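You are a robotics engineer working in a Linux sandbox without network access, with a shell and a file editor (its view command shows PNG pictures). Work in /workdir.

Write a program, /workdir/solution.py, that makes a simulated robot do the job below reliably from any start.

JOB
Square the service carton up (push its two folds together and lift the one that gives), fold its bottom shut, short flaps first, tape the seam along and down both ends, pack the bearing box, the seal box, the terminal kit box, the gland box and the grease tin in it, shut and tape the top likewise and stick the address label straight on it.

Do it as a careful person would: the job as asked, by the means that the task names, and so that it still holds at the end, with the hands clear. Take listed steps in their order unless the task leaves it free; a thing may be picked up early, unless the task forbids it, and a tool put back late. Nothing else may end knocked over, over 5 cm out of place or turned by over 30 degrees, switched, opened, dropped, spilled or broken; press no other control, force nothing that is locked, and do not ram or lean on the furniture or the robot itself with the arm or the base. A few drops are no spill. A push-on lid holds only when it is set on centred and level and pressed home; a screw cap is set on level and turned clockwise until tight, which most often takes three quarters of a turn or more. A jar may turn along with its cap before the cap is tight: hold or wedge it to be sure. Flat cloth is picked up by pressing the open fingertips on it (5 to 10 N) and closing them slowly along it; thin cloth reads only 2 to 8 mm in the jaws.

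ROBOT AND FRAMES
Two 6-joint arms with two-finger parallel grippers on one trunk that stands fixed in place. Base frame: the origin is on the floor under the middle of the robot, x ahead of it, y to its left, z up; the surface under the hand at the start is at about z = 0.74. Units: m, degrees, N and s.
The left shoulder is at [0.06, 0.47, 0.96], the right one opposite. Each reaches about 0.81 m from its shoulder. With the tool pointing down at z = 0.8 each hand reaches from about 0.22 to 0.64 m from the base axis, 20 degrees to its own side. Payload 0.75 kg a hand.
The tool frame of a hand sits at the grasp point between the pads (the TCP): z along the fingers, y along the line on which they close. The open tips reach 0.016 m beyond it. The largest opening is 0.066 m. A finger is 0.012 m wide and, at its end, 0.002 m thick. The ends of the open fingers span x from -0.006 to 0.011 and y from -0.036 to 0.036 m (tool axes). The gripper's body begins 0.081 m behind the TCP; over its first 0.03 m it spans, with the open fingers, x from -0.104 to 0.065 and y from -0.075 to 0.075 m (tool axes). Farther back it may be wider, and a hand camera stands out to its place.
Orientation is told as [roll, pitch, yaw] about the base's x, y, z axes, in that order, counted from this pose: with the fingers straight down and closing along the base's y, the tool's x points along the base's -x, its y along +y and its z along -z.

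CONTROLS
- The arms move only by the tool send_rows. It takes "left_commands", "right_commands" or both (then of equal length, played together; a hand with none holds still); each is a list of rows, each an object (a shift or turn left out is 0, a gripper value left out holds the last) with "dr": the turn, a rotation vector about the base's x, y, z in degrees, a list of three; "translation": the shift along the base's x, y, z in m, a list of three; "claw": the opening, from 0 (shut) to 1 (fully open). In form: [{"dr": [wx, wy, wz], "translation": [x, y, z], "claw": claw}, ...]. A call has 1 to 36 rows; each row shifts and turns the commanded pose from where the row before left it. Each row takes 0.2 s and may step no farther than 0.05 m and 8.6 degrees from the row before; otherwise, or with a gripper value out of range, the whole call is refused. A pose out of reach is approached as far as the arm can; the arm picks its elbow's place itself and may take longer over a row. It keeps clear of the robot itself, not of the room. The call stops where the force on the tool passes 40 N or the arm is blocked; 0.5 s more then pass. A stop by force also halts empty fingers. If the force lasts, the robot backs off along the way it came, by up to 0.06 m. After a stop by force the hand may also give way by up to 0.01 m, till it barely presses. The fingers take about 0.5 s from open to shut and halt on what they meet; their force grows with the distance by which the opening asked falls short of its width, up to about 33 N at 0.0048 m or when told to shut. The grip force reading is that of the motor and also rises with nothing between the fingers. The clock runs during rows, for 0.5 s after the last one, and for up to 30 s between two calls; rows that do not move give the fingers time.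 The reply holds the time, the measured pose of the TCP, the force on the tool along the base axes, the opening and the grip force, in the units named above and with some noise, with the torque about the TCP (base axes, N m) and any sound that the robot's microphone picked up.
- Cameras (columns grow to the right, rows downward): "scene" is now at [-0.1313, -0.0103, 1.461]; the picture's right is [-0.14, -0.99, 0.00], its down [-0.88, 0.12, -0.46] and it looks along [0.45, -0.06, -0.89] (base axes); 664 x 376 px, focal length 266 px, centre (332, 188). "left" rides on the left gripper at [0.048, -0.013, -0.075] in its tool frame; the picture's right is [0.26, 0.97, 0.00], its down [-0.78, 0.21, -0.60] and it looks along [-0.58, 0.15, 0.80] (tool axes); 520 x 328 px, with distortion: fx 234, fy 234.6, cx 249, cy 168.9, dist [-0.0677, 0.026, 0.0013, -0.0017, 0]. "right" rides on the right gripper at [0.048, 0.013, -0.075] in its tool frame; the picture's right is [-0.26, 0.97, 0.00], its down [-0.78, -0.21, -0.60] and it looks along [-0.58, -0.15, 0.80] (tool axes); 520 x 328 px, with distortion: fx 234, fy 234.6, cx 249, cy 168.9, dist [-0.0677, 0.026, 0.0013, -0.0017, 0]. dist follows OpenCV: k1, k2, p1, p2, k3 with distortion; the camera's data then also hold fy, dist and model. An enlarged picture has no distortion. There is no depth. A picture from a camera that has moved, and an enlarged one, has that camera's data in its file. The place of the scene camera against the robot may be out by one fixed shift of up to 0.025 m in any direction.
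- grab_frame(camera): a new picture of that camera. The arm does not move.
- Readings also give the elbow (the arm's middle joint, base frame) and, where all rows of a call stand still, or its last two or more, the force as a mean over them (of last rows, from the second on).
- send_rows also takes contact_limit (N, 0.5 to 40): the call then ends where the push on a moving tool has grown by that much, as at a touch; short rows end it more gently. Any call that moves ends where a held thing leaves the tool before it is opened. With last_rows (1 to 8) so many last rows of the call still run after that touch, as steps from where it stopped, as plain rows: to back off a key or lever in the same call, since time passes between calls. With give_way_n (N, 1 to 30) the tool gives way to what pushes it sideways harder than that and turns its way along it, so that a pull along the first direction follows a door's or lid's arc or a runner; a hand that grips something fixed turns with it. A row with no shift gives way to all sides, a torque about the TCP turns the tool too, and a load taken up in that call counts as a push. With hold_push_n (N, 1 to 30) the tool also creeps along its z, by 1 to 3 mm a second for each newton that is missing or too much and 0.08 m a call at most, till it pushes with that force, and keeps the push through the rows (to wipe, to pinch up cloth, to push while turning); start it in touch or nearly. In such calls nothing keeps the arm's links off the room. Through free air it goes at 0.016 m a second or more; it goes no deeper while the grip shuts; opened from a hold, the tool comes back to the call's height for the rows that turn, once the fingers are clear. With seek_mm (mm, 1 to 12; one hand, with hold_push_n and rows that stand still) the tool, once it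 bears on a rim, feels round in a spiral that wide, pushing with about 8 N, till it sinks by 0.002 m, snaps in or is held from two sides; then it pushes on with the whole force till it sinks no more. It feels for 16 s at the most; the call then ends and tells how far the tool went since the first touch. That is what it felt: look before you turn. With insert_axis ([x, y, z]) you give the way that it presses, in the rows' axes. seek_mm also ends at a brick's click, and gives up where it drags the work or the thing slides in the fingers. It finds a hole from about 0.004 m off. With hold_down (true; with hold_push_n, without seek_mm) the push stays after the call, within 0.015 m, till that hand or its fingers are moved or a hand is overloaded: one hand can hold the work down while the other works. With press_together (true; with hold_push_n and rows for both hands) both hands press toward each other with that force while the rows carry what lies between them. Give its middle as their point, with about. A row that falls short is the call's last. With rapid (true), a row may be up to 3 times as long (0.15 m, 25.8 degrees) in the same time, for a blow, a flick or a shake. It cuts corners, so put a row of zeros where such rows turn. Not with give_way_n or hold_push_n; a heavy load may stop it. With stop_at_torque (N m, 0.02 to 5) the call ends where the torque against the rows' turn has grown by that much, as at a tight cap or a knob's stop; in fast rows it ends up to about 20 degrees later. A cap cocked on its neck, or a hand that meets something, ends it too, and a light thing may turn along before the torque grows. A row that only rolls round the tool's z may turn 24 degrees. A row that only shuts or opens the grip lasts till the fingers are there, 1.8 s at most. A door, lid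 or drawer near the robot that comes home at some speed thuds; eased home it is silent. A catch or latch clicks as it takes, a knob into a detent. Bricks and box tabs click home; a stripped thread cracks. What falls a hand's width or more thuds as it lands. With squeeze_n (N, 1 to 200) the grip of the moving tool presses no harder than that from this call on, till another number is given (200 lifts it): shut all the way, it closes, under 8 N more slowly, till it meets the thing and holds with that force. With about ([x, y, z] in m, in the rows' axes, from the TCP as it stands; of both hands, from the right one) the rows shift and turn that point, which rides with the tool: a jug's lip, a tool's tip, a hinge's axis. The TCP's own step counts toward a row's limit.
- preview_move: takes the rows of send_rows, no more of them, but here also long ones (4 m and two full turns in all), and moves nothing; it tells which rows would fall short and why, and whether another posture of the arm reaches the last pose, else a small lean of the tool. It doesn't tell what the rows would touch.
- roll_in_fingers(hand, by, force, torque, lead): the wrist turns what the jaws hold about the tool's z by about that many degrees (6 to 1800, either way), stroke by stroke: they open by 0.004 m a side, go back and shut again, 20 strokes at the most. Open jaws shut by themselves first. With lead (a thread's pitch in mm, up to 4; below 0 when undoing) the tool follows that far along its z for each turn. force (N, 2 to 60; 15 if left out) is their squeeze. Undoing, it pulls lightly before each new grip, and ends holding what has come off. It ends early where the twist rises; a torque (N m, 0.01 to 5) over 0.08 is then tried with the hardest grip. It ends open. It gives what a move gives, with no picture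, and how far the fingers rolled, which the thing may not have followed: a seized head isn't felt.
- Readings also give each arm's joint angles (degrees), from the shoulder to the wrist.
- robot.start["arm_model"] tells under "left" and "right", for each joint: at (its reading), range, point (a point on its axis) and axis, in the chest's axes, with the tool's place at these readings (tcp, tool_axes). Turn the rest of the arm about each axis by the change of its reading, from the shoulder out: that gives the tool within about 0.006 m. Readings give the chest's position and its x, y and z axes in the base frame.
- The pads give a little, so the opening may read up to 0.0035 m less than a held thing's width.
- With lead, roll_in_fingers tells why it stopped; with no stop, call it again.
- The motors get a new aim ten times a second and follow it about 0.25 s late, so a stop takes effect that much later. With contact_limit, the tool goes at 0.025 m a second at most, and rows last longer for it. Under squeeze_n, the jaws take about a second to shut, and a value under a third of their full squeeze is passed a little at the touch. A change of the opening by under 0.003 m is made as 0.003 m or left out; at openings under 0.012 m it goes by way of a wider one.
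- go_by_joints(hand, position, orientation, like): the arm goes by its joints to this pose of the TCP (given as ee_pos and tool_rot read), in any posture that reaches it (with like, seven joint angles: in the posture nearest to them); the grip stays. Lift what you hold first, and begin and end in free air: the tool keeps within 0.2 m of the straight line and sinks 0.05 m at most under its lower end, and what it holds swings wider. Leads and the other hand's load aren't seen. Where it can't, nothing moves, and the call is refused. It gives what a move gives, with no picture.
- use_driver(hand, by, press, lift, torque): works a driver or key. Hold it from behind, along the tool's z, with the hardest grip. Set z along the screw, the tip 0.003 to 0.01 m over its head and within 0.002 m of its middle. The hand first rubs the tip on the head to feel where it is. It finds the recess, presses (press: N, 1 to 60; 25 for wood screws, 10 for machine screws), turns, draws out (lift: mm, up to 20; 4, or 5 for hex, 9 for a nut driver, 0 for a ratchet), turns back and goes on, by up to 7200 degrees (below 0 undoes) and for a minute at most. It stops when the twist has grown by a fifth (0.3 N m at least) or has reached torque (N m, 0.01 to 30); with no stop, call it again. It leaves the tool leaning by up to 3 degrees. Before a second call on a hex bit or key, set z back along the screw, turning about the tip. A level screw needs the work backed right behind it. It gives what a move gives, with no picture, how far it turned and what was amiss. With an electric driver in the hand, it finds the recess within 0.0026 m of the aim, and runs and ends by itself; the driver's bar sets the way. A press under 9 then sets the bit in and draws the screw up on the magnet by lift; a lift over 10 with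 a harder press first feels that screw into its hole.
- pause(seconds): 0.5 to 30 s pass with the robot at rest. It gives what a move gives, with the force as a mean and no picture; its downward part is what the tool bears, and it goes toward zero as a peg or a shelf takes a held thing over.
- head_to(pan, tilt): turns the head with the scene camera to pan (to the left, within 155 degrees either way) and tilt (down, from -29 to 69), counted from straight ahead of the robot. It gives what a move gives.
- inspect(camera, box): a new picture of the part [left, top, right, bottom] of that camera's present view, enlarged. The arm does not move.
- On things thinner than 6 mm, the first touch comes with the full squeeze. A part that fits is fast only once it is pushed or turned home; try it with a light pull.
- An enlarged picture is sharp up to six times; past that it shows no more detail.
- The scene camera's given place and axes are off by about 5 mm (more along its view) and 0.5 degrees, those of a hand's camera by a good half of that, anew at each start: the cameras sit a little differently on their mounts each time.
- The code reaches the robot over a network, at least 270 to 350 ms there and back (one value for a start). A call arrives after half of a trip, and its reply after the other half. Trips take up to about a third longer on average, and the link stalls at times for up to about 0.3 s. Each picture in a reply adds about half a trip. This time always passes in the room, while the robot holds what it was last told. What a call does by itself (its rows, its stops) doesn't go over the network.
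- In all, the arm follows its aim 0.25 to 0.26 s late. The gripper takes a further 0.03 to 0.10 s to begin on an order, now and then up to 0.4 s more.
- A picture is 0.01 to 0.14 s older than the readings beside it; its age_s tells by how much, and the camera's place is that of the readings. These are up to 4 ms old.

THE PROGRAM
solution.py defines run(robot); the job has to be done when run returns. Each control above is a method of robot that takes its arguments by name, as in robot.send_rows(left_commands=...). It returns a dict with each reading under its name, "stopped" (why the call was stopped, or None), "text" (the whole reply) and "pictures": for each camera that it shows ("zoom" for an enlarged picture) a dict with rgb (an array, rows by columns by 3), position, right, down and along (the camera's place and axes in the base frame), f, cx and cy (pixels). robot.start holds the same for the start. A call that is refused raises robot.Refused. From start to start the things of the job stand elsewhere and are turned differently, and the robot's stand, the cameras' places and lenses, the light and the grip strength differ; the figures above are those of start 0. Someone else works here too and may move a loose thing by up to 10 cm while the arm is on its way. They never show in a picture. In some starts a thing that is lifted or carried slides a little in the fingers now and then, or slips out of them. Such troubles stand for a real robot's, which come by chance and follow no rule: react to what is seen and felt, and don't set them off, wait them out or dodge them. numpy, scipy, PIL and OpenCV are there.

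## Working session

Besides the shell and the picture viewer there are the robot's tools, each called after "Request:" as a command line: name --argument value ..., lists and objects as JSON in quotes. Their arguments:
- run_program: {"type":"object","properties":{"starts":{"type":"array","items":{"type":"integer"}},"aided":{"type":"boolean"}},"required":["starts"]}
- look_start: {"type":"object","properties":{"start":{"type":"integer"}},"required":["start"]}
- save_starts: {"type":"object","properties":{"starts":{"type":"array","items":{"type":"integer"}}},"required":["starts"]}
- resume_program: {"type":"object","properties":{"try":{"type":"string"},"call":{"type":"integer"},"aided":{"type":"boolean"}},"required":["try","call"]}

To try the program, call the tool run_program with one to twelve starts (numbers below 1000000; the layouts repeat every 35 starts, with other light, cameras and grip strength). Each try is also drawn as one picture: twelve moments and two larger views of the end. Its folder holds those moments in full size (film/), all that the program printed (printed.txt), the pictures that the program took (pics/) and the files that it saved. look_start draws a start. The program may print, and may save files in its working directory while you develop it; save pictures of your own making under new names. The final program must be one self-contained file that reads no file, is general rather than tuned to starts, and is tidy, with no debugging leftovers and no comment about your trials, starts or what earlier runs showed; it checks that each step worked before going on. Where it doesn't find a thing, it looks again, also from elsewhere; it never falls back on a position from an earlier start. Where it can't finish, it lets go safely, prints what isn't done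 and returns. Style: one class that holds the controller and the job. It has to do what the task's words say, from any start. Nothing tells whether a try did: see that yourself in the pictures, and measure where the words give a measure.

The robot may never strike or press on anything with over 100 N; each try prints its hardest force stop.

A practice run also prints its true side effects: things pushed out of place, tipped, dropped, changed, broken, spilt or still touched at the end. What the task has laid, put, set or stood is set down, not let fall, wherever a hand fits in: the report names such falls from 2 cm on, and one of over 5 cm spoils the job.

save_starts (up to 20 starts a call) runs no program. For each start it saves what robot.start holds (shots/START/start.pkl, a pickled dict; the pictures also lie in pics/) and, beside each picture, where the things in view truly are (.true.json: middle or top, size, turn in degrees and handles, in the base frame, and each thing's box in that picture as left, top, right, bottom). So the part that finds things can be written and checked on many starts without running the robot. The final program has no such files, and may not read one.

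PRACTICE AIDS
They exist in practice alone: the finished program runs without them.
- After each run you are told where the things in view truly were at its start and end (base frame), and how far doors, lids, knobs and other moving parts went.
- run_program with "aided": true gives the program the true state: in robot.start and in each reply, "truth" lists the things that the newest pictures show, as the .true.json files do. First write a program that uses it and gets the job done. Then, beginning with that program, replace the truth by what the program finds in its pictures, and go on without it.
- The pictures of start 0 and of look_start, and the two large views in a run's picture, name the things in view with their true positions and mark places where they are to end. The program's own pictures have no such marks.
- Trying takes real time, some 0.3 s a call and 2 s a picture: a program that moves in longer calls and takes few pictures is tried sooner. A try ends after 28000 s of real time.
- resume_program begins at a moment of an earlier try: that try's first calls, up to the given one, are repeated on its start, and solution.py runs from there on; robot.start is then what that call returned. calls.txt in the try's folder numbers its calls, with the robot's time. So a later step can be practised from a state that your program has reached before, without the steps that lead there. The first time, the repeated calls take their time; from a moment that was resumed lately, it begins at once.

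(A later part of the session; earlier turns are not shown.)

View /workdir/dev/v.png

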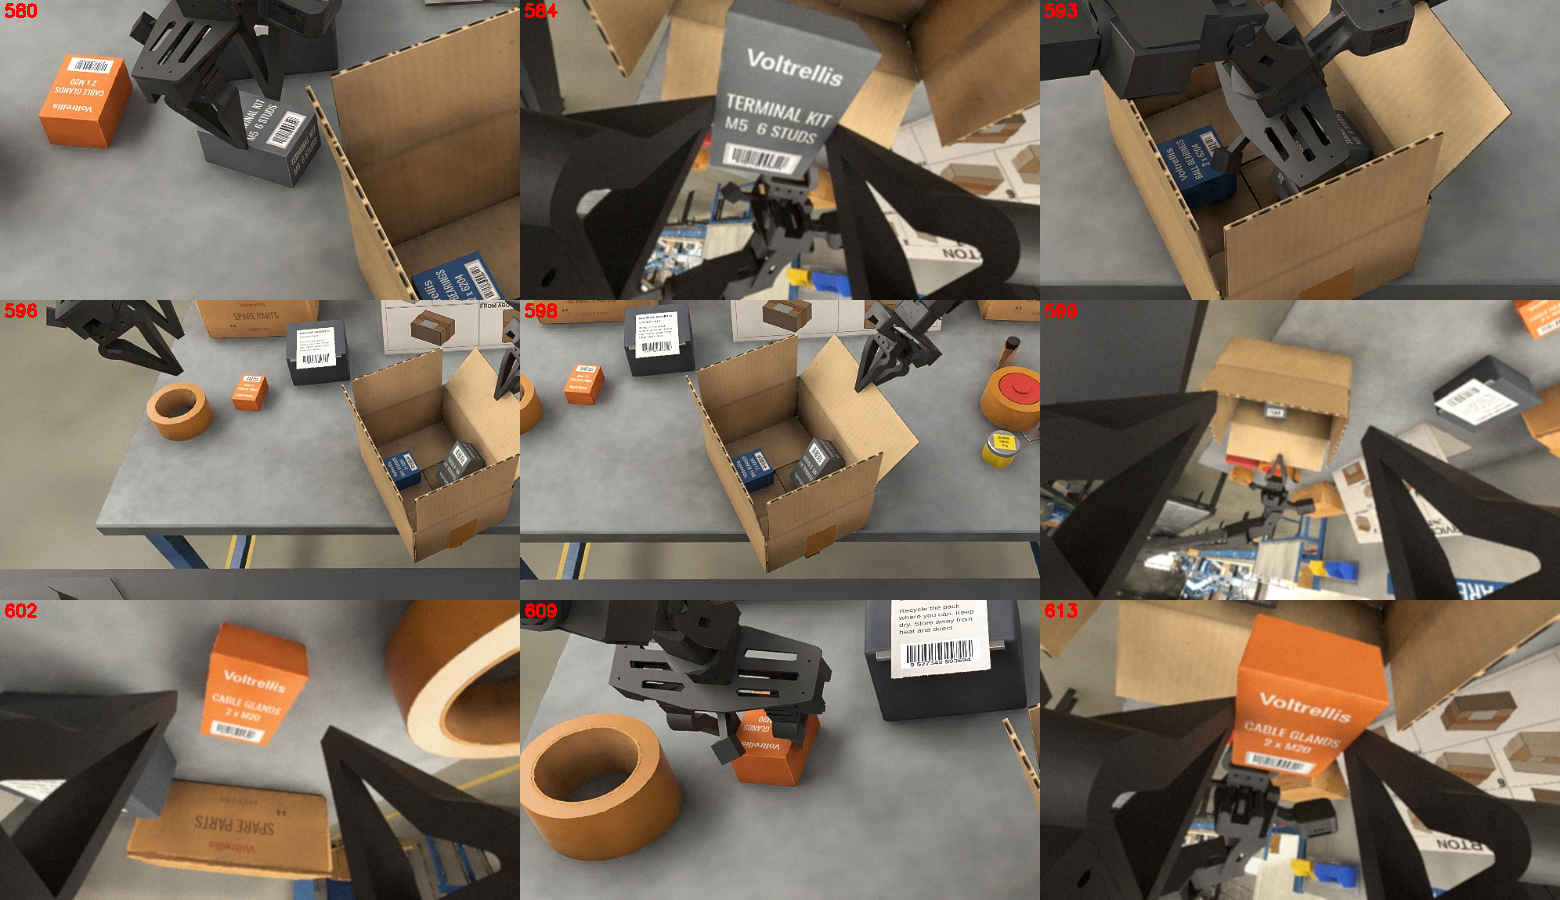

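```bash
cd /workdir; ls; wc -l src/*.py
```

```text
dev
pics
runs
shots
solution.py
src
start0
tools_truth.py
  407 src/00_head.py
  190 src/10_arms.py
  194 src/20_eyes.py
  405 src/30_erect.py
  128 src/40_tape.py
  277 src/50_pack.py
   21 src/60_close.py
   98 src/70_label.py
   49 src/90_run.py
 1769 total
```

```bash
cd /workdir; cat src/00_head.py src/10_arms.py
```

```text
"""Erects, packs, tapes and labels the service carton.

Lengths are in metres, angles in degrees. A pose is (position, rotation matrix) in the base frame; a waypoint
adds the wrench that the hand is to exert there. A place is (x, y, yaw) on the bench. A shape is a list of convex
parts, each given by its corners. The carton's axes are u (along the seam), w (across it) and up.
"""
import re
from collections import namedtuple
from itertools import product

import cv2
import numpy as np
from scipy.ndimage import gaussian_filter1d
from scipy.optimize import minimize
from scipy.spatial.transform import Rotation


def vec(*values):
    return np.array(values[0] if len(values) == 1 else values, float)


X, Y, Z = np.eye(3)
ZERO = np.zeros(3)
DOWN = np.diag([-1., 1., -1.])
LEFT, RIGHT = HANDS = ('left', 'right')
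SIDE = {LEFT: 1, RIGHT: -1}
BENCH = 0.74

JOINT_LOW = vec(-175, -104, 2, -175, -105, -175)
JOINT_HIGH = vec(175, 70, 178, 175, 126, 175)
STIFFNESS = vec(78, 180, 180, 50, 50, 10)           # N m per radian
UPPER_ARM, FOREARM, HAND_LENGTH = vec(.06, 0, .3), .3, .1998
EASY_REACH = .565                                   # farther from the shoulder the force reading is unusable
OPENING = .066
TIP = vec(0, 0, .016)
HULL = vec([(x, y * s, z) for s in (-1, 1) for x, y, z in (
    (0, .036, .016), (.022, .075, -.072), (-.022, .075, -.072), (.022, .075, -.1), (-.022, .075, -.1),
    (.065, .027, -.065), (.065, .027, -.092), (-.115, .022, -.1), (-.115, .022, -.145),
    (.04, .04, -.22), (-.04, .04, -.22))])
CAMERA_EYE = {hand: vec(.048, -.013 * SIDE[hand], -.075) for hand in HANDS}

# How far things may be from where they read. An arm's rows: six joints, its camera's shift and turn, its foot's.
ARM_DOUBT = vec([1, .6, .6], [3, 3, 3], [.003] * 3, [.35] * 3, [.004] * 3, [.4, .4, .01])
SCENE_DOUBT = vec([.015] * 3, [.6] * 3)

HALF_CARTON = vec(.122, .087, 0)                    # to the middle of the walls
ON_ITS_SIDE, ON_ITS_END = vec(.124, .137, .089), vec(.089, .095, .124)      # half sizes, flaps toward the robot
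FLAP, FLOOR = .086, .008
AJAR = -43                                          # where the front top flap rests while the carton is packed
RIM_ON_FLAPS, RIM_ON_BOTTOM = .187, .104            # height of the long flaps' creases
SITE = vec(.36, -.03, -25)                          # where both hands reach the carton best
SWEEP = .17                                         # the room that it needs there to be turned
PUSHING_PAD = vec(0, -.02, .016)                    # on the right hand, as it squares the carton up

WARM = vec(1, 0, -1)


def unit(v):
    return v / np.linalg.norm(v, axis=-1, keepdims=True)


def cos_sin(angle):
    return np.cos(np.radians(angle)), np.sin(np.radians(angle))


def bearing(v):
    return np.degrees(np.arctan2(v[1], v[0]))


def wrap(angle, period=360):
    return (angle + period / 2) % period - period / 2


def spin(rotation_vector):
    return cv2.Rodrigues(np.radians(rotation_vector))[0]


def rotvec(matrix):
    return Rotation.from_matrix(matrix).as_rotvec(degrees=True)


def rz(angle):
    return spin(Z * angle)


def aim(heading, lean=0., roll=0.):
    """Fingers leaning from straight down toward a heading, then rolled about themselves."""
    return rz(heading) @ spin(-Y * lean) @ DOWN @ rz(roll)


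def at(point, rotation, force=ZERO, offset=TIP):
    """The waypoint that has the tool's point `offset` at `point`, pushing there with `force`."""
    arm = rotation @ offset
    return point - arm, rotation, np.r_[force, np.cross(arm, force)]


def shifted(pose, by=ZERO, force=ZERO):
    return at(pose[0] + by, pose[1], force, ZERO)


def facing(hand, eye, target, roll=0.):
    """The waypoint that has the hand's camera at `eye` and shows the target clear of the fingers."""
    sight = unit(target - eye)
    rotation = aim(bearing(sight), np.degrees(np.arccos(-sight[2])), roll) @ spin(vec(6 * SIDE[hand], 23, 0))
    return at(eye, rotation, offset=CAMERA_EYE[hand])


def blend(a, b, share):
    return (a[0] + (b[0] - a[0]) * share, spin(rotvec(b[1] @ a[1].T) * share) @ a[1],
            *(x + (y - x) * share for x, y in zip(a[2:], b[2:])))


def steps_between(a, b, shift, turn):
    return int(np.ceil(max(np.linalg.norm(b[0] - a[0]) / shift, np.linalg.norm(rotvec(b[1] @ a[1].T)) / turn) - 1e-6))


def lowest(pose):
    return pose[0][2] + (HULL @ pose[1][2]).min()


def hand_points(opening):
    """Points all over a hand, in its tool's axes."""
    fingers = [(x * min(.006 + .32 * back, .028), side * min(opening / 2 + y, .075), .016 - back)
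               for back in np.arange(0, .088, .011) for y in (0, .002 + .45 * back) for x in (-1, 1) for side in (-1, 1)]
    return np.r_[fingers, block((-.022, .022), np.linspace(-.075, .075, 7), (-.072, -.1)),
                 block([.065], (-.027, 0, .027), (-.065, -.092)), block((-.06, -.09, -.115), (-.022, .022), (-.1, -.145)),
                 block((-.04, 0, .04), (-.04, 0, .04), np.arange(-.11, -.3, -.03))]


def swept(poses, opening):
    points = hand_points(opening)
    return np.concatenate([pose[0] + points @ pose[1].T for pose in poses])


def clearance(points, obstacles):
    """The least distance from these points to any of the obstacles: blocks, each as (place, size[, corner radius])."""
    def distance(place, size, rounding=0.):
        local = (points - spot(place)) @ rz(place[2])
        beyond = np.abs(local[:, :2]) - size[:2] / 2 + rounding
        aside = np.linalg.norm(np.maximum(beyond, 0), axis=1) + np.minimum(beyond.max(1), 0) - rounding
        return np.maximum(aside, local[:, 2] - size[2]).min()

    return min(distance(*obstacle) for obstacle in obstacles)


def moved(place, x=0., y=0.):
    return place + rz(place[2]) @ vec(x, y, 0)


def shoulder(hand):
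    return vec(.06, .47 * SIDE[hand], .96)


def stretch(hand, pose):
    """The wrist's distance from the shoulder."""
    return np.linalg.norm(pose[0] - pose[1][:, 2] * HAND_LENGTH - shoulder(hand))


def forward(hand, joints):
    """The tool's pose, and each joint's axis and pivot."""
    twist = -SIDE[hand] * Z
    point, rotation, hinges = shoulder(hand), np.eye(3), []
    for angle, axis, link in zip(joints, (twist, Y, Y, twist, Y, twist),
                                 (ZERO, UPPER_ARM, Z * FOREARM, ZERO, ZERO, Z * HAND_LENGTH)):
        hinges.append((rotation @ axis, point))
        rotation = rotation @ spin(axis * angle)
        point = point + rotation @ link
    return point, rotation, hinges


def jacobian(hand, joints):
    point, _, hinges = forward(hand, joints)
    axes, pivots = map(np.array, zip(*hinges))
    return np.c_[np.cross(axes, point - pivots), axes].T


def inverse(hand, pose, wrist_bend=1):
    """Joint angles with the elbow up and the wrist bent forward (1) or back (-1); NaN out of reach."""
    wrist = pose[0] - pose[1][:, 2] * HAND_LENGTH - shoulder(hand)
    upper, crank = np.linalg.norm(UPPER_ARM), np.arctan2(UPPER_ARM[0], UPPER_ARM[2])
    cosine = (wrist @ wrist - upper ** 2 - FOREARM ** 2) / (2 * upper * FOREARM)
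    if abs(cosine) > 1:
        return np.full(6, np.nan)
    bend = np.arccos(cosine)
    lift = np.degrees(np.arctan2(np.hypot(*wrist[:2]), wrist[2]) - crank
                      - np.arctan2(FOREARM * np.sin(bend), upper + FOREARM * cosine))
    waist, elbow = bearing(wrist), np.degrees(bend + crank)
    rest = (rz(waist) @ spin(Y * (lift + elbow))).T @ pose[1]
    sign = -SIDE[hand]
    return vec(sign * waist, lift, elbow, sign * bearing(rest[:, 2] * wrist_bend),
               wrist_bend * np.degrees(np.arccos(np.clip(rest[2, 2], -1, 1))), sign * bearing(rest[2, :2] * (-1, 1) * wrist_bend))


def block(xs, ys, zs):
    return vec(list(product(xs, ys, zs)))


def drum(x, y, radius, zs):
    return vec([(x + radius * c, y + radius * s, z) for c, s in zip(*cos_sin(np.arange(0, 360, 15))) for z in zs])


def spot(place, height=0.):
    return vec(place[0], place[1], BENCH + height)


def placed(shape, place):
    rotation = rz(place[2])
    return [spot(place) + part @ rotation.T for part in shape]


def flat_carton():
    """The upper faces of the folded carton, about the middle of the wall that it lies on."""
    left = [block((-.1178, .046), (-.1356, .1356), [0]), block((-.1215, .05), (-.05, .05), [0])]
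    right = [block((.054, .2878), (-.137, .137), [.0117]), block((.05, .2915), (-.052, .052), [.0117])]
    return [part + np.outer(.006 + .019 * part[:, 0], Z) for part in left] + right


def swing(angle):
    """How far the right fold has moved when the flat carton has opened by this angle."""
    c, s = cos_sin(angle)
    return vec(c - 1, 0, s - .035) * .17


def lying_carton(half, slant=0.):
    part = block((-half[0], half[0]), (-half[1], half[1]), (0, 2 * half[2]))
    return [part + np.outer(part[:, 2] * np.radians(slant), X)]


def standing_carton(rim, flaps):
    """The carton with its upper flaps (at -u, +u, -w, +w) folded in by these angles from upright."""
    shape = [block((-.124, .124), (-.089, .089), (0, rim - .002))]
    for wall, angle in zip((-X, X, -Y, Y), flaps):
        half = np.where(wall, .002, HALF_CARTON - .005)
        flap = block((-half[0], half[0]), (-half[1], half[1]), (0, FLAP))
        shape.append(flap @ spin(np.cross(wall, Z) * angle).T + crease(wall, rim))
    return shape


def crease(wall, rim):
    return wall * HALF_CARTON + Z * (rim - .004 * abs(wall[0]))


def project(view, points):
    local = (points - view['eye']) @ view['axes']
    return view['centre'] + view['focal'] * local[..., :2] / np.maximum(local[..., 2:], .02)


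def sample(image, pixels):
    """The image's values at these pixels; NaN outside it."""
    grid = pixels.astype('f4').reshape(len(pixels), -1, 2)
    values = cv2.remap(image, grid[..., 0], grid[..., 1], cv2.INTER_LINEAR, borderValue=(np.nan,) * 3)
    return values.reshape(pixels.shape[:-1] + image.shape[2:])


def silhouette(pixels, shape, size):
    """The mask of a shape whose corners show at these pixels, and the rim of each part as corner indices."""
    mask, rims, first = np.zeros(size, 'f4'), [], 0
    for part in shape:
        rims.append(first + cv2.convexHull(pixels[first:first + len(part)].astype('f4'), returnPoints=False)[:, 0])
        cv2.fillConvexPoly(mask, (pixels[rims[-1]] * 16).round().astype('i4'), 1, shift=4)
        first += len(part)
    return mask, rims


def edge_marks(view, shape, tint, reach):
    """Looks across the shape's outline, `reach` pixels to each side, for where the tint ends.

    Gives each outline point as weights of the corners, its outward normal and the edge found (NaN for none).
    """
    corners = np.concatenate(shape)
    pixels, each = project(view, corners), np.eye(len(corners))
    mask, rims = silhouette(pixels, shape, view['rgb'].shape[:2])
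    weights, tangents = [], []
    for a, b in ((a, b) for rim in rims for a, b in zip(rim, np.roll(rim, -1))):
        count = min(int(np.linalg.norm(pixels[b] - pixels[a]) / 8 + .5), 40)
        weights += [each[a] + (each[b] - each[a]) * (i + .5) / count for i in range(count)]
        tangents += [pixels[b] - pixels[a]] * count
    weights, tangents = vec(weights), unit(vec(tangents))
    points, normals = project(view, weights @ corners), tangents[:, ::-1] * (1, -1)
    outer = sample(mask, points[:, None] + normals[:, None] * vec(2.5, 5, 8)[:, None]).max(1) < .5
    weights, tangents, points, normals = (x[outer] for x in (weights, tangents, points, normals))
    if not outer.any():
        return weights, normals, points
    offsets = np.arange(-reach - 4, reach + 4.01, .5)
    colours = sample(view['rgb'], points[:, None, None] + offsets[:, None, None] * normals[:, None, None]
                     + np.arange(-2, 3)[:, None] * tangents[:, None, None]).mean(2)
    fall = np.nan_to_num(-2 * gaussian_filter1d(colours @ tint, 2, axis=1, order=1))
    light = colours.max(2)
    fall[~(np.roll(light, -7, 1) > .35 * np.roll(light, 7, 1)) & (tint.sum() == 0)] = 0     # hidden by an arm
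    fall[:, :8] = fall[:, -8:] = 0
    best = np.clip(fall.argmax(1), 1, len(offsets) - 2)
    before, peak, after = (fall[np.arange(len(best)), best + i] for i in (-1, 0, 1))
    found = offsets[best] + .25 * (before - after) / np.minimum(before - 2 * peak + after, -1e-6)
    found[(peak < 4) | (before <= 0) | (after <= 0)] = np.nan
    return weights, normals, points + found[:, None] * normals


def confirmed(view, shape, tint):
    """The share of the shape's outline that lies on an edge of the picture."""
    weights, _, edges = edge_marks(view, shape, tint, 4)
    return np.sum(np.linalg.norm(project(view, weights @ np.concatenate(shape)) - edges, axis=1) < 1.5) / max(len(edges), 1)


def fit_outline(model, guess, doubt, tint, reach):
    """Tunes the values of `model` (values -> shape, views) until the shape's outline lies on the pictures' edges."""
    def misses(change):
        shape, views = model(guess + change * doubt)
        corners = np.concatenate(shape)
        return np.concatenate([((project(view, weights @ corners) - edges) * normals).sum(1)
                               for view, (weights, normals, edges) in zip(views, marks)])

    change = np.zeros(len(guess))
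    for pixels in np.r_[np.geomspace(reach, 4, 5).round(), 4]:
        shape, views = model(guess + change * doubt)
        marks = [edge_marks(view, shape, tint, pixels) for view in views]
        for scale in pixels / vec(3, 5, 7):
            miss = misses(change)
            slopes = np.nan_to_num([misses(change + step) - miss for step in np.eye(len(guess)) * .01]) / .01
            weighted = slopes * np.nan_to_num(.25 / (scale ** 2 + miss ** 2))
            change -= np.linalg.solve(weighted @ slopes.T + np.eye(len(guess)), weighted @ np.nan_to_num(miss) + change)
    return guess + change * doubt


def tan(colours):
    """How much like card these colours are, from 0 to 1."""
    red, green, blue = np.moveaxis(colours, -1, 0)
    return np.clip((red - blue) / (red + 1e-3) * 8 - .6, 0, 1) * (green > .68 * red) * (blue > .3 * red) * (red > .6)


def hued(hue, spread, saturation):
    def likeness(colours):
        hues, saturations, _ = cv2.split(cv2.cvtColor(colours.astype('f4'), cv2.COLOR_RGB2HSV))
        return (np.abs(wrap(hues - hue)) < spread) * np.clip((saturations - saturation) * 8, 0, 1)
    return likeness


def grey(colours):
    return np.clip(2 - 8 * np.ptp(colours, axis=-1) / (colours.max(-1) + 1e-3), 0, 1)


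def print_shades(item, points):
    """The shade that an item's top has at these points of it."""
    shades = np.zeros(points.shape[:-1])
    for half, low, high, shade in item.marks:
        inside = np.minimum(half * item.size[0] - np.abs(points[..., 0]),
                            (high - low) / 2 * item.size[1] - np.abs(points[..., 1] - (high + low) / 2 * item.size[1]))
        shades += (shade - shades) * np.clip(.5 + inside / .002, 0, 1)
    return shades


def fit_print(view, item, top, doubt):
    """Tunes the values of `top` (values -> pose of the item's top) until its print lies on the picture's.

    Gives the values and the likeness, up to 1.
    """
    points = block(*(np.linspace(-.47, .47, 60) * item.size[axis] for axis in (0, 1)), [0])
    shades, image = print_shades(item, points), cv2.GaussianBlur(view['rgb'] @ item.tint.astype('f4'), (0, 0), 1)

    def cost(change):
        origin, axes = top(change * doubt)
        seen = sample(image, project(view, origin + points @ axes.T))
        shown = ~np.isnan(seen)
        return .003 * change @ change - (np.corrcoef(seen[shown], shades[shown])[0, 1] if shown.mean() > .6 else 0)

    steps = np.eye(len(doubt))
    start = min(np.r_[steps * 0, steps, -steps, steps * 2, steps * -2], key=cost)
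    best = minimize(cost, start, method='Nelder-Mead', options=dict(initial_simplex=np.r_[[start], start + steps / 2], xatol=.02))
    return best.x * doubt, -best.fun


# The `marks` on an item's top show in `tint`; each is (half width, from, to, shade), in parts of the top's size.
Item = namedtuple('Item', 'name size tint likeness marks')
BOX_PRINT = (.35, .29, .39, .5), (.42, .04, .16, .45), (.3, -.13, -.02, .45), (.36, -.445, -.23, 1), (.27, -.41, -.27, .55)
BEARINGS = Item('bearing box', vec(.052, .052, .034), X, hued(212, 25, .2), BOX_PRINT)
SEALS = Item('seal box', vec(.045, .06, .024), X, hued(140, 35, .2), BOX_PRINT)
TERMINALS = Item('terminal kit box', vec(.05, .078, .036), Y, grey, BOX_PRINT)
GLANDS = Item('gland box', vec(.048, .07, .032), Z, hued(25, 20, .2), BOX_PRINT)
TIN = Item('grease tin', vec(.051, .051, .037), vec(.4, .4, -1), hued(55, 20, .12), [(.33, -.3, .3, 1)])
GOODS = {LEFT: [BEARINGS, SEALS, TERMINALS, GLANDS], RIGHT: [TIN]}
FEEDER = vec(.12, .118, .075)
LABEL = Item('address label', vec(.092, .13, .075), Z, grey,
             ((.413, -.438, .438, 1), (.33, .33, .39, .7), (.3, -.07, .18, .85), (.29, -.32, -.17, .55)))
PINCH, LABEL_W = .045, -.043                        # from the label's middle to the fingertips; from the seam to it

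Plan = namedtuple('Plan', 'cost line slide space')

# Degrees and metres by which a grasp differs from one straight down across an item's middle.
Grasp = namedtuple('Grasp', 'turn lean skew roll slide')

# `outline` is told from the bench by `tint`; `patch` is the part that has the thing's own colour.
Thing = namedtuple('Thing', 'name outline tint patch likeness yaws')

# The tape gun as it lies, about its roller: x from the handle to the roller, y toward the roll.
HANDLE = block((-.294, -.165), (.022, .0425), (.016, .043))
GUN = Thing('tape gun', [drum(-.105, .06, .054, (.005, .054)), HANDLE], WARM,
            [drum(-.105, .06, .037, [.055]), HANDLE], hued(0, 13, .3), range(-60, 61, 4))
SPARE_ROLL = Thing('spare roll', [drum(0, 0, .054, (0, .048))], WARM, [drum(0, 0, .054, (0, .048))], hued(30, 15, .35), [0])
ROLLER, GUN_GRIP, GUN_HEEL = vec(0, 0, .029), vec(-.187, .032, .019), vec(.008, -.007, 0)
ROLLER_RADIUS = .012


def gun_rotation(yaw, pitch, roll=90):
    return rz(yaw) @ spin(Y * pitch) @ spin(X * roll)


class Trouble(Exception):
    """A step has not worked."""


class Packer:
    def __init__(self, robot):
        self.robot = robot
        self.reading = dict(robot.start)
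        self.error = {LEFT: ARM_DOUBT * 0, RIGHT: ARM_DOUBT * 0, 'scene': SCENE_DOUBT * 0}
        self.goal = {hand: shifted(self.read_pose(hand)) for hand in HANDS}
        self.command = {hand: self.read_pose(hand) for hand in HANDS}
        self.last_way = {hand: np.zeros(6) for hand in HANDS}
        self.trim = {hand: np.zeros(6) for hand in HANDS}
        self.load = {hand: (0, ZERO) for hand in HANDS}
        self.working_point = {hand: ZERO for hand in HANDS}
        self.bend = {hand: 1 for hand in HANDS}
        self.heard = ''
        self.overview = None
        self.carton, self.shape, self.rim, self.flaps, self.slant = None, flat_carton(), RIM_ON_FLAPS, None, 0
        self.edge, self.site, self.push_line, self.slide = 0, SITE, 0, 0
        self.gun_place, self.gun_in_hand = None, None
        self.places, self.packed, self.in_hand, self.label_skew = {}, [], None, 0
        self.obstacles = {'platform': (ZERO, vec(.36, 1.6, .093))}

    # ---- The arms: soft joints with friction, which read a few degrees wrong ----

    def call(self, control, **arguments):
        try:
            reply = getattr(self.robot, control)(**arguments)
        except self.robot.Refused as refusal:
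            raise Trouble(f'{control} was refused: {refusal}')
        self.reading.update(reply)
        self.heard += reply.get('heard') or ''
        return reply

    def read_pose(self, hand):
        angles = self.reading[hand + '_tool_rot']
        return vec(self.reading[hand + '_ee_pos']), Rotation.from_euler('xyz', angles, degrees=True).as_matrix() @ DOWN

    def opening(self, hand):
        return self.reading[hand + '_opening']

    def true_pose(self, hand, joints):
        error = self.error[hand]
        point, rotation, _ = forward(hand, joints + error[:2].ravel())
        tilt = spin(error[5])
        return shoulder(hand) + error[4] + tilt @ (point - shoulder(hand)), tilt @ rotation

    def pose(self, hand):
        return self.true_pose(hand, inverse(hand, self.read_pose(hand), self.bend[hand]))

    def joints(self, hand, pose):
        """What the joints read when the tool truly has this pose."""
        error = self.error[hand]
        back = spin(-error[5])
        pose = shoulder(hand) + back @ (pose[0] - shoulder(hand) - error[4]), back @ pose[1]
        return inverse(hand, pose, self.bend[hand]) - error[:2].ravel()

    def strain(self, hand, pose, margin=8):
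        """By how much a pose is too far out, or too near the end of a joint."""
        joints = self.joints(hand, pose)
        play = np.r_[joints - JOINT_LOW, JOINT_HIGH - joints, joints[4] * self.bend[hand] - 1].min()
        return max(0, stretch(hand, pose) - EASY_REACH) + np.nan_to_num(np.maximum(0, margin - play) / 100, nan=1)

    def reachable(self, hand, pose, margin=8):
        return self.strain(hand, pose, margin) == 0

    def lead(self, hand, waypoint, way):
        """The command that holds a waypoint against the arm's sag, its friction, its load and the push asked."""
        joints = self.joints(hand, waypoint)
        if not np.all((JOINT_LOW < joints) & (joints < JOINT_HIGH)):
            raise Trouble(f'the {hand} arm cannot reach {waypoint[0].round(3)}')
        rates = jacobian(hand, joints)
        lever = rates[2]
        sag = vec(0, -.15 - 2.2 * lever[1], .45, -2.6 * lever[3], -1.2 * lever[4], 0)
        friction = vec(.15, .1 + 1.15 * abs(lever[1]), .32, .18, .22, .1)
        weight, centre = self.load[hand]
        wrench = waypoint[2] + at(ZERO, waypoint[1], Z * weight, centre)[2]
        return forward(hand, joints - sag + friction * way + np.degrees(wrench @ rates / STIFFNESS) + self.trim[hand])[:2]

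    def move(self, left=None, right=None, speed=.15, turning=35, rows=1, rest=1, claw=None, sliding=1., **options):
        """Takes each hand through its waypoint or list of waypoints, in step with the other."""
        routes = {hand: route if isinstance(route, list) else [route]
                  for hand, route in zip(HANDS, (left, right)) if route is not None}
        ticks = [{hand: (self.goal[hand], self.last_way[hand]) for hand in routes}]
        for leg in range(max(map(len, routes.values()))):
            ends = {hand: (ticks[-1][hand][0], route[min(leg, len(route) - 1)]) for hand, route in routes.items()}
            count = max(rows, *(steps_between(*pair, speed * .2, turning * .2) for pair in ends.values()))
            for share in np.arange(1, count + 1) / count:
                before, after = ticks[-1], {}
                for hand, pair in ends.items():
                    waypoint = blend(*pair, share)
                    turned = self.joints(hand, waypoint) - self.joints(hand, before[hand][0])
                    way = np.clip(before[hand][1] + turned / .04, -1, 1)
                    after[hand] = waypoint, way, self.lead(hand, waypoint, way * sliding)
                ticks.append(after)
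        self.send(ticks[1:] + ticks[-1:] * rest, claw if isinstance(claw, dict) else dict.fromkeys(routes, claw), options)

    def send(self, ticks, claws, options, retries=2):
        """Plays the ticks' commands. Far out, the joints' friction can pass for a blow: such a stop is played through."""
        rows, tick_of_row, last = {hand: [] for hand in ticks[0]}, [], dict(self.command)
        for index, tick in enumerate(ticks):
            parts = max(1, *(steps_between(last[hand], tick[hand][2], .049, 8.5) for hand in tick))
            tick_of_row += [index] * parts
            for hand, (_, _, command) in tick.items():
                rows[hand] += [{'translation': ((command[0] - last[hand][0]) / parts).tolist(),
                                'dr': (rotvec(command[1] @ last[hand][1].T) / parts).tolist(),
                                **({} if claws.get(hand) is None else {'claw': float(claws[hand])})}] * parts
                last[hand] = command
        for first in range(0, len(tick_of_row), 36):
            reply = self.call('send_rows', **{hand + '_commands': rows[hand][first:first + 36] for hand in rows}, **options)
            stop = reply['stopped'] or 'out of reach' * ('out of reach' in reply['text'])
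            if stop:
                held = {hand: (self.goal[hand], self.last_way[hand], self.command[hand]) for hand in HANDS}
                self.command = {hand: self.read_pose(hand) for hand in HANDS}
                blow = re.search(r'row (\d+) \((left|right) hand\): the force', stop)
                if blow and retries and stretch(blow[2], self.read_pose(blow[2])) > .5:
                    rest = ticks[tick_of_row[first + int(blow[1]) - 1]:]
                    return self.send([{**held, **tick} for tick in rest], claws, options, retries - 1)
                self.goal = {hand: shifted(self.pose(hand)) for hand in HANDS}
                self.trim = {hand: np.zeros(6) for hand in HANDS}
                raise Trouble(f'a move was cut short ({stop})')
        for hand, state in ticks[-1].items():
            self.goal[hand], self.last_way[hand], self.command[hand] = state

    def shift(self, left=None, right=None, **options):
        self.move(*(by if by is None else shifted(self.goal[hand], by) for hand, by in zip(HANDS, (left, right))), **options)

    def grip(self, claw, *hands, **options):
        self.move(**{hand: self.goal[hand] for hand in hands}, claw=claw, rest=4, **options)

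    def travel(self, left=None, right=None, **options):
        """Goes through free air by the joints, sinking no lower than at either end."""
        routes = {}
        ends = {hand: end for hand, end in zip(HANDS, (left, right)) if end is not None}
        spans = {hand: (self.joints(hand, self.goal[hand]), self.joints(hand, end)) for hand, end in ends.items()}
        widest = np.max([np.abs(last - first) for first, last in spans.values()])
        if np.isnan(widest):
            raise Trouble('a pose is out of reach')
        for hand, (first, last) in spans.items():
            floor = min(lowest(self.goal[hand]), lowest(ends[hand]))
            poses = [self.true_pose(hand, joints) for joints in np.linspace(first, last, int(widest / 7) + 2)[1:]]
            routes[hand] = [shifted(pose, Z * max(0, floor - lowest(pose))) for pose in poses]
            self.trim[hand] = np.zeros(6)
        self.move(**routes, speed=.22, turning=40, **options)

    def restart_arm(self, hand, pose):
        """Brings an arm, whatever its posture and last command, to a pose in free air."""
        self.trim[hand], self.last_way[hand] = np.zeros(6), np.zeros(6)
        command = self.lead(hand, pose, 0)
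        self.call('go_by_joints', hand=hand, position=command[0].tolist(), like=np.insert(self.joints(hand, pose), 2, 0).tolist(),
                  orientation=Rotation.from_matrix(command[1] @ DOWN).as_euler('xyz', degrees=True).tolist())
        self.goal[hand], self.command[hand] = pose, command

    def lag(self, hand):
        goal, pose = self.goal[hand], self.pose(hand)
        return goal[0] - pose[0] + (goal[1] - pose[1]) @ self.working_point[hand]

    def settle(self, *hands, rounds=2, along=(X, Y, Z)):
        """Trims away what is left between the hands and their goals, along some of the carton's axes."""
        axes = vec(along) @ rz(self.carton[2]).T
        for _ in range(rounds):
            lags = {hand: axes @ self.lag(hand) @ axes for hand in hands}
            lags = {hand: np.clip(lag, -.008, .008) for hand, lag in lags.items() if np.linalg.norm(lag) > .001}
            if not lags:
                return
            for hand, lag in lags.items():
                rates = jacobian(hand, self.joints(hand, self.goal[hand]))
                turn = np.r_[np.degrees(np.linalg.solve(rates[:3, :3], lag)), ZERO]
                turn[np.abs(turn) < .04] = 0
                self.trim[hand] = self.trim[hand] + turn * np.where(self.last_way[hand] * turn < 0, .5, 1)
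                self.last_way[hand] = np.where(turn, np.sign(turn), self.last_way[hand])
            self.move(**{hand: self.goal[hand] for hand in lags})

    def lower(self, *hands, by):
        """Goes down through what should be free air, and gives up if it is not."""
        for _ in range(count := int(np.ceil(by / .012))):
            self.shift(**dict.fromkeys(hands, -Z * by / count), speed=.06)
            if min(self.lag(hand)[2] for hand in hands) < -.008:
                raise Trouble('something is in the way of a hand')

    def feel(self, *hands, way=-Z, step=.004, most=.04, lag=.0035):
        """Steps the hands along a direction until each is held up, and leaves them just touching."""
        touches = {}
        for _ in range(round(most / step)):
            self.shift(**{hand: way * step for hand in hands if hand not in touches}, speed=.03)
            for hand in hands:
                if hand not in touches and self.lag(hand) @ way > lag:
                    touches[hand] = shifted(self.goal[hand], -way * (self.lag(hand) @ way))
            if len(touches) == len(hands):
                return self.move(**touches, sliding=0)
        raise Trouble('nothing was felt where something should be')
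```

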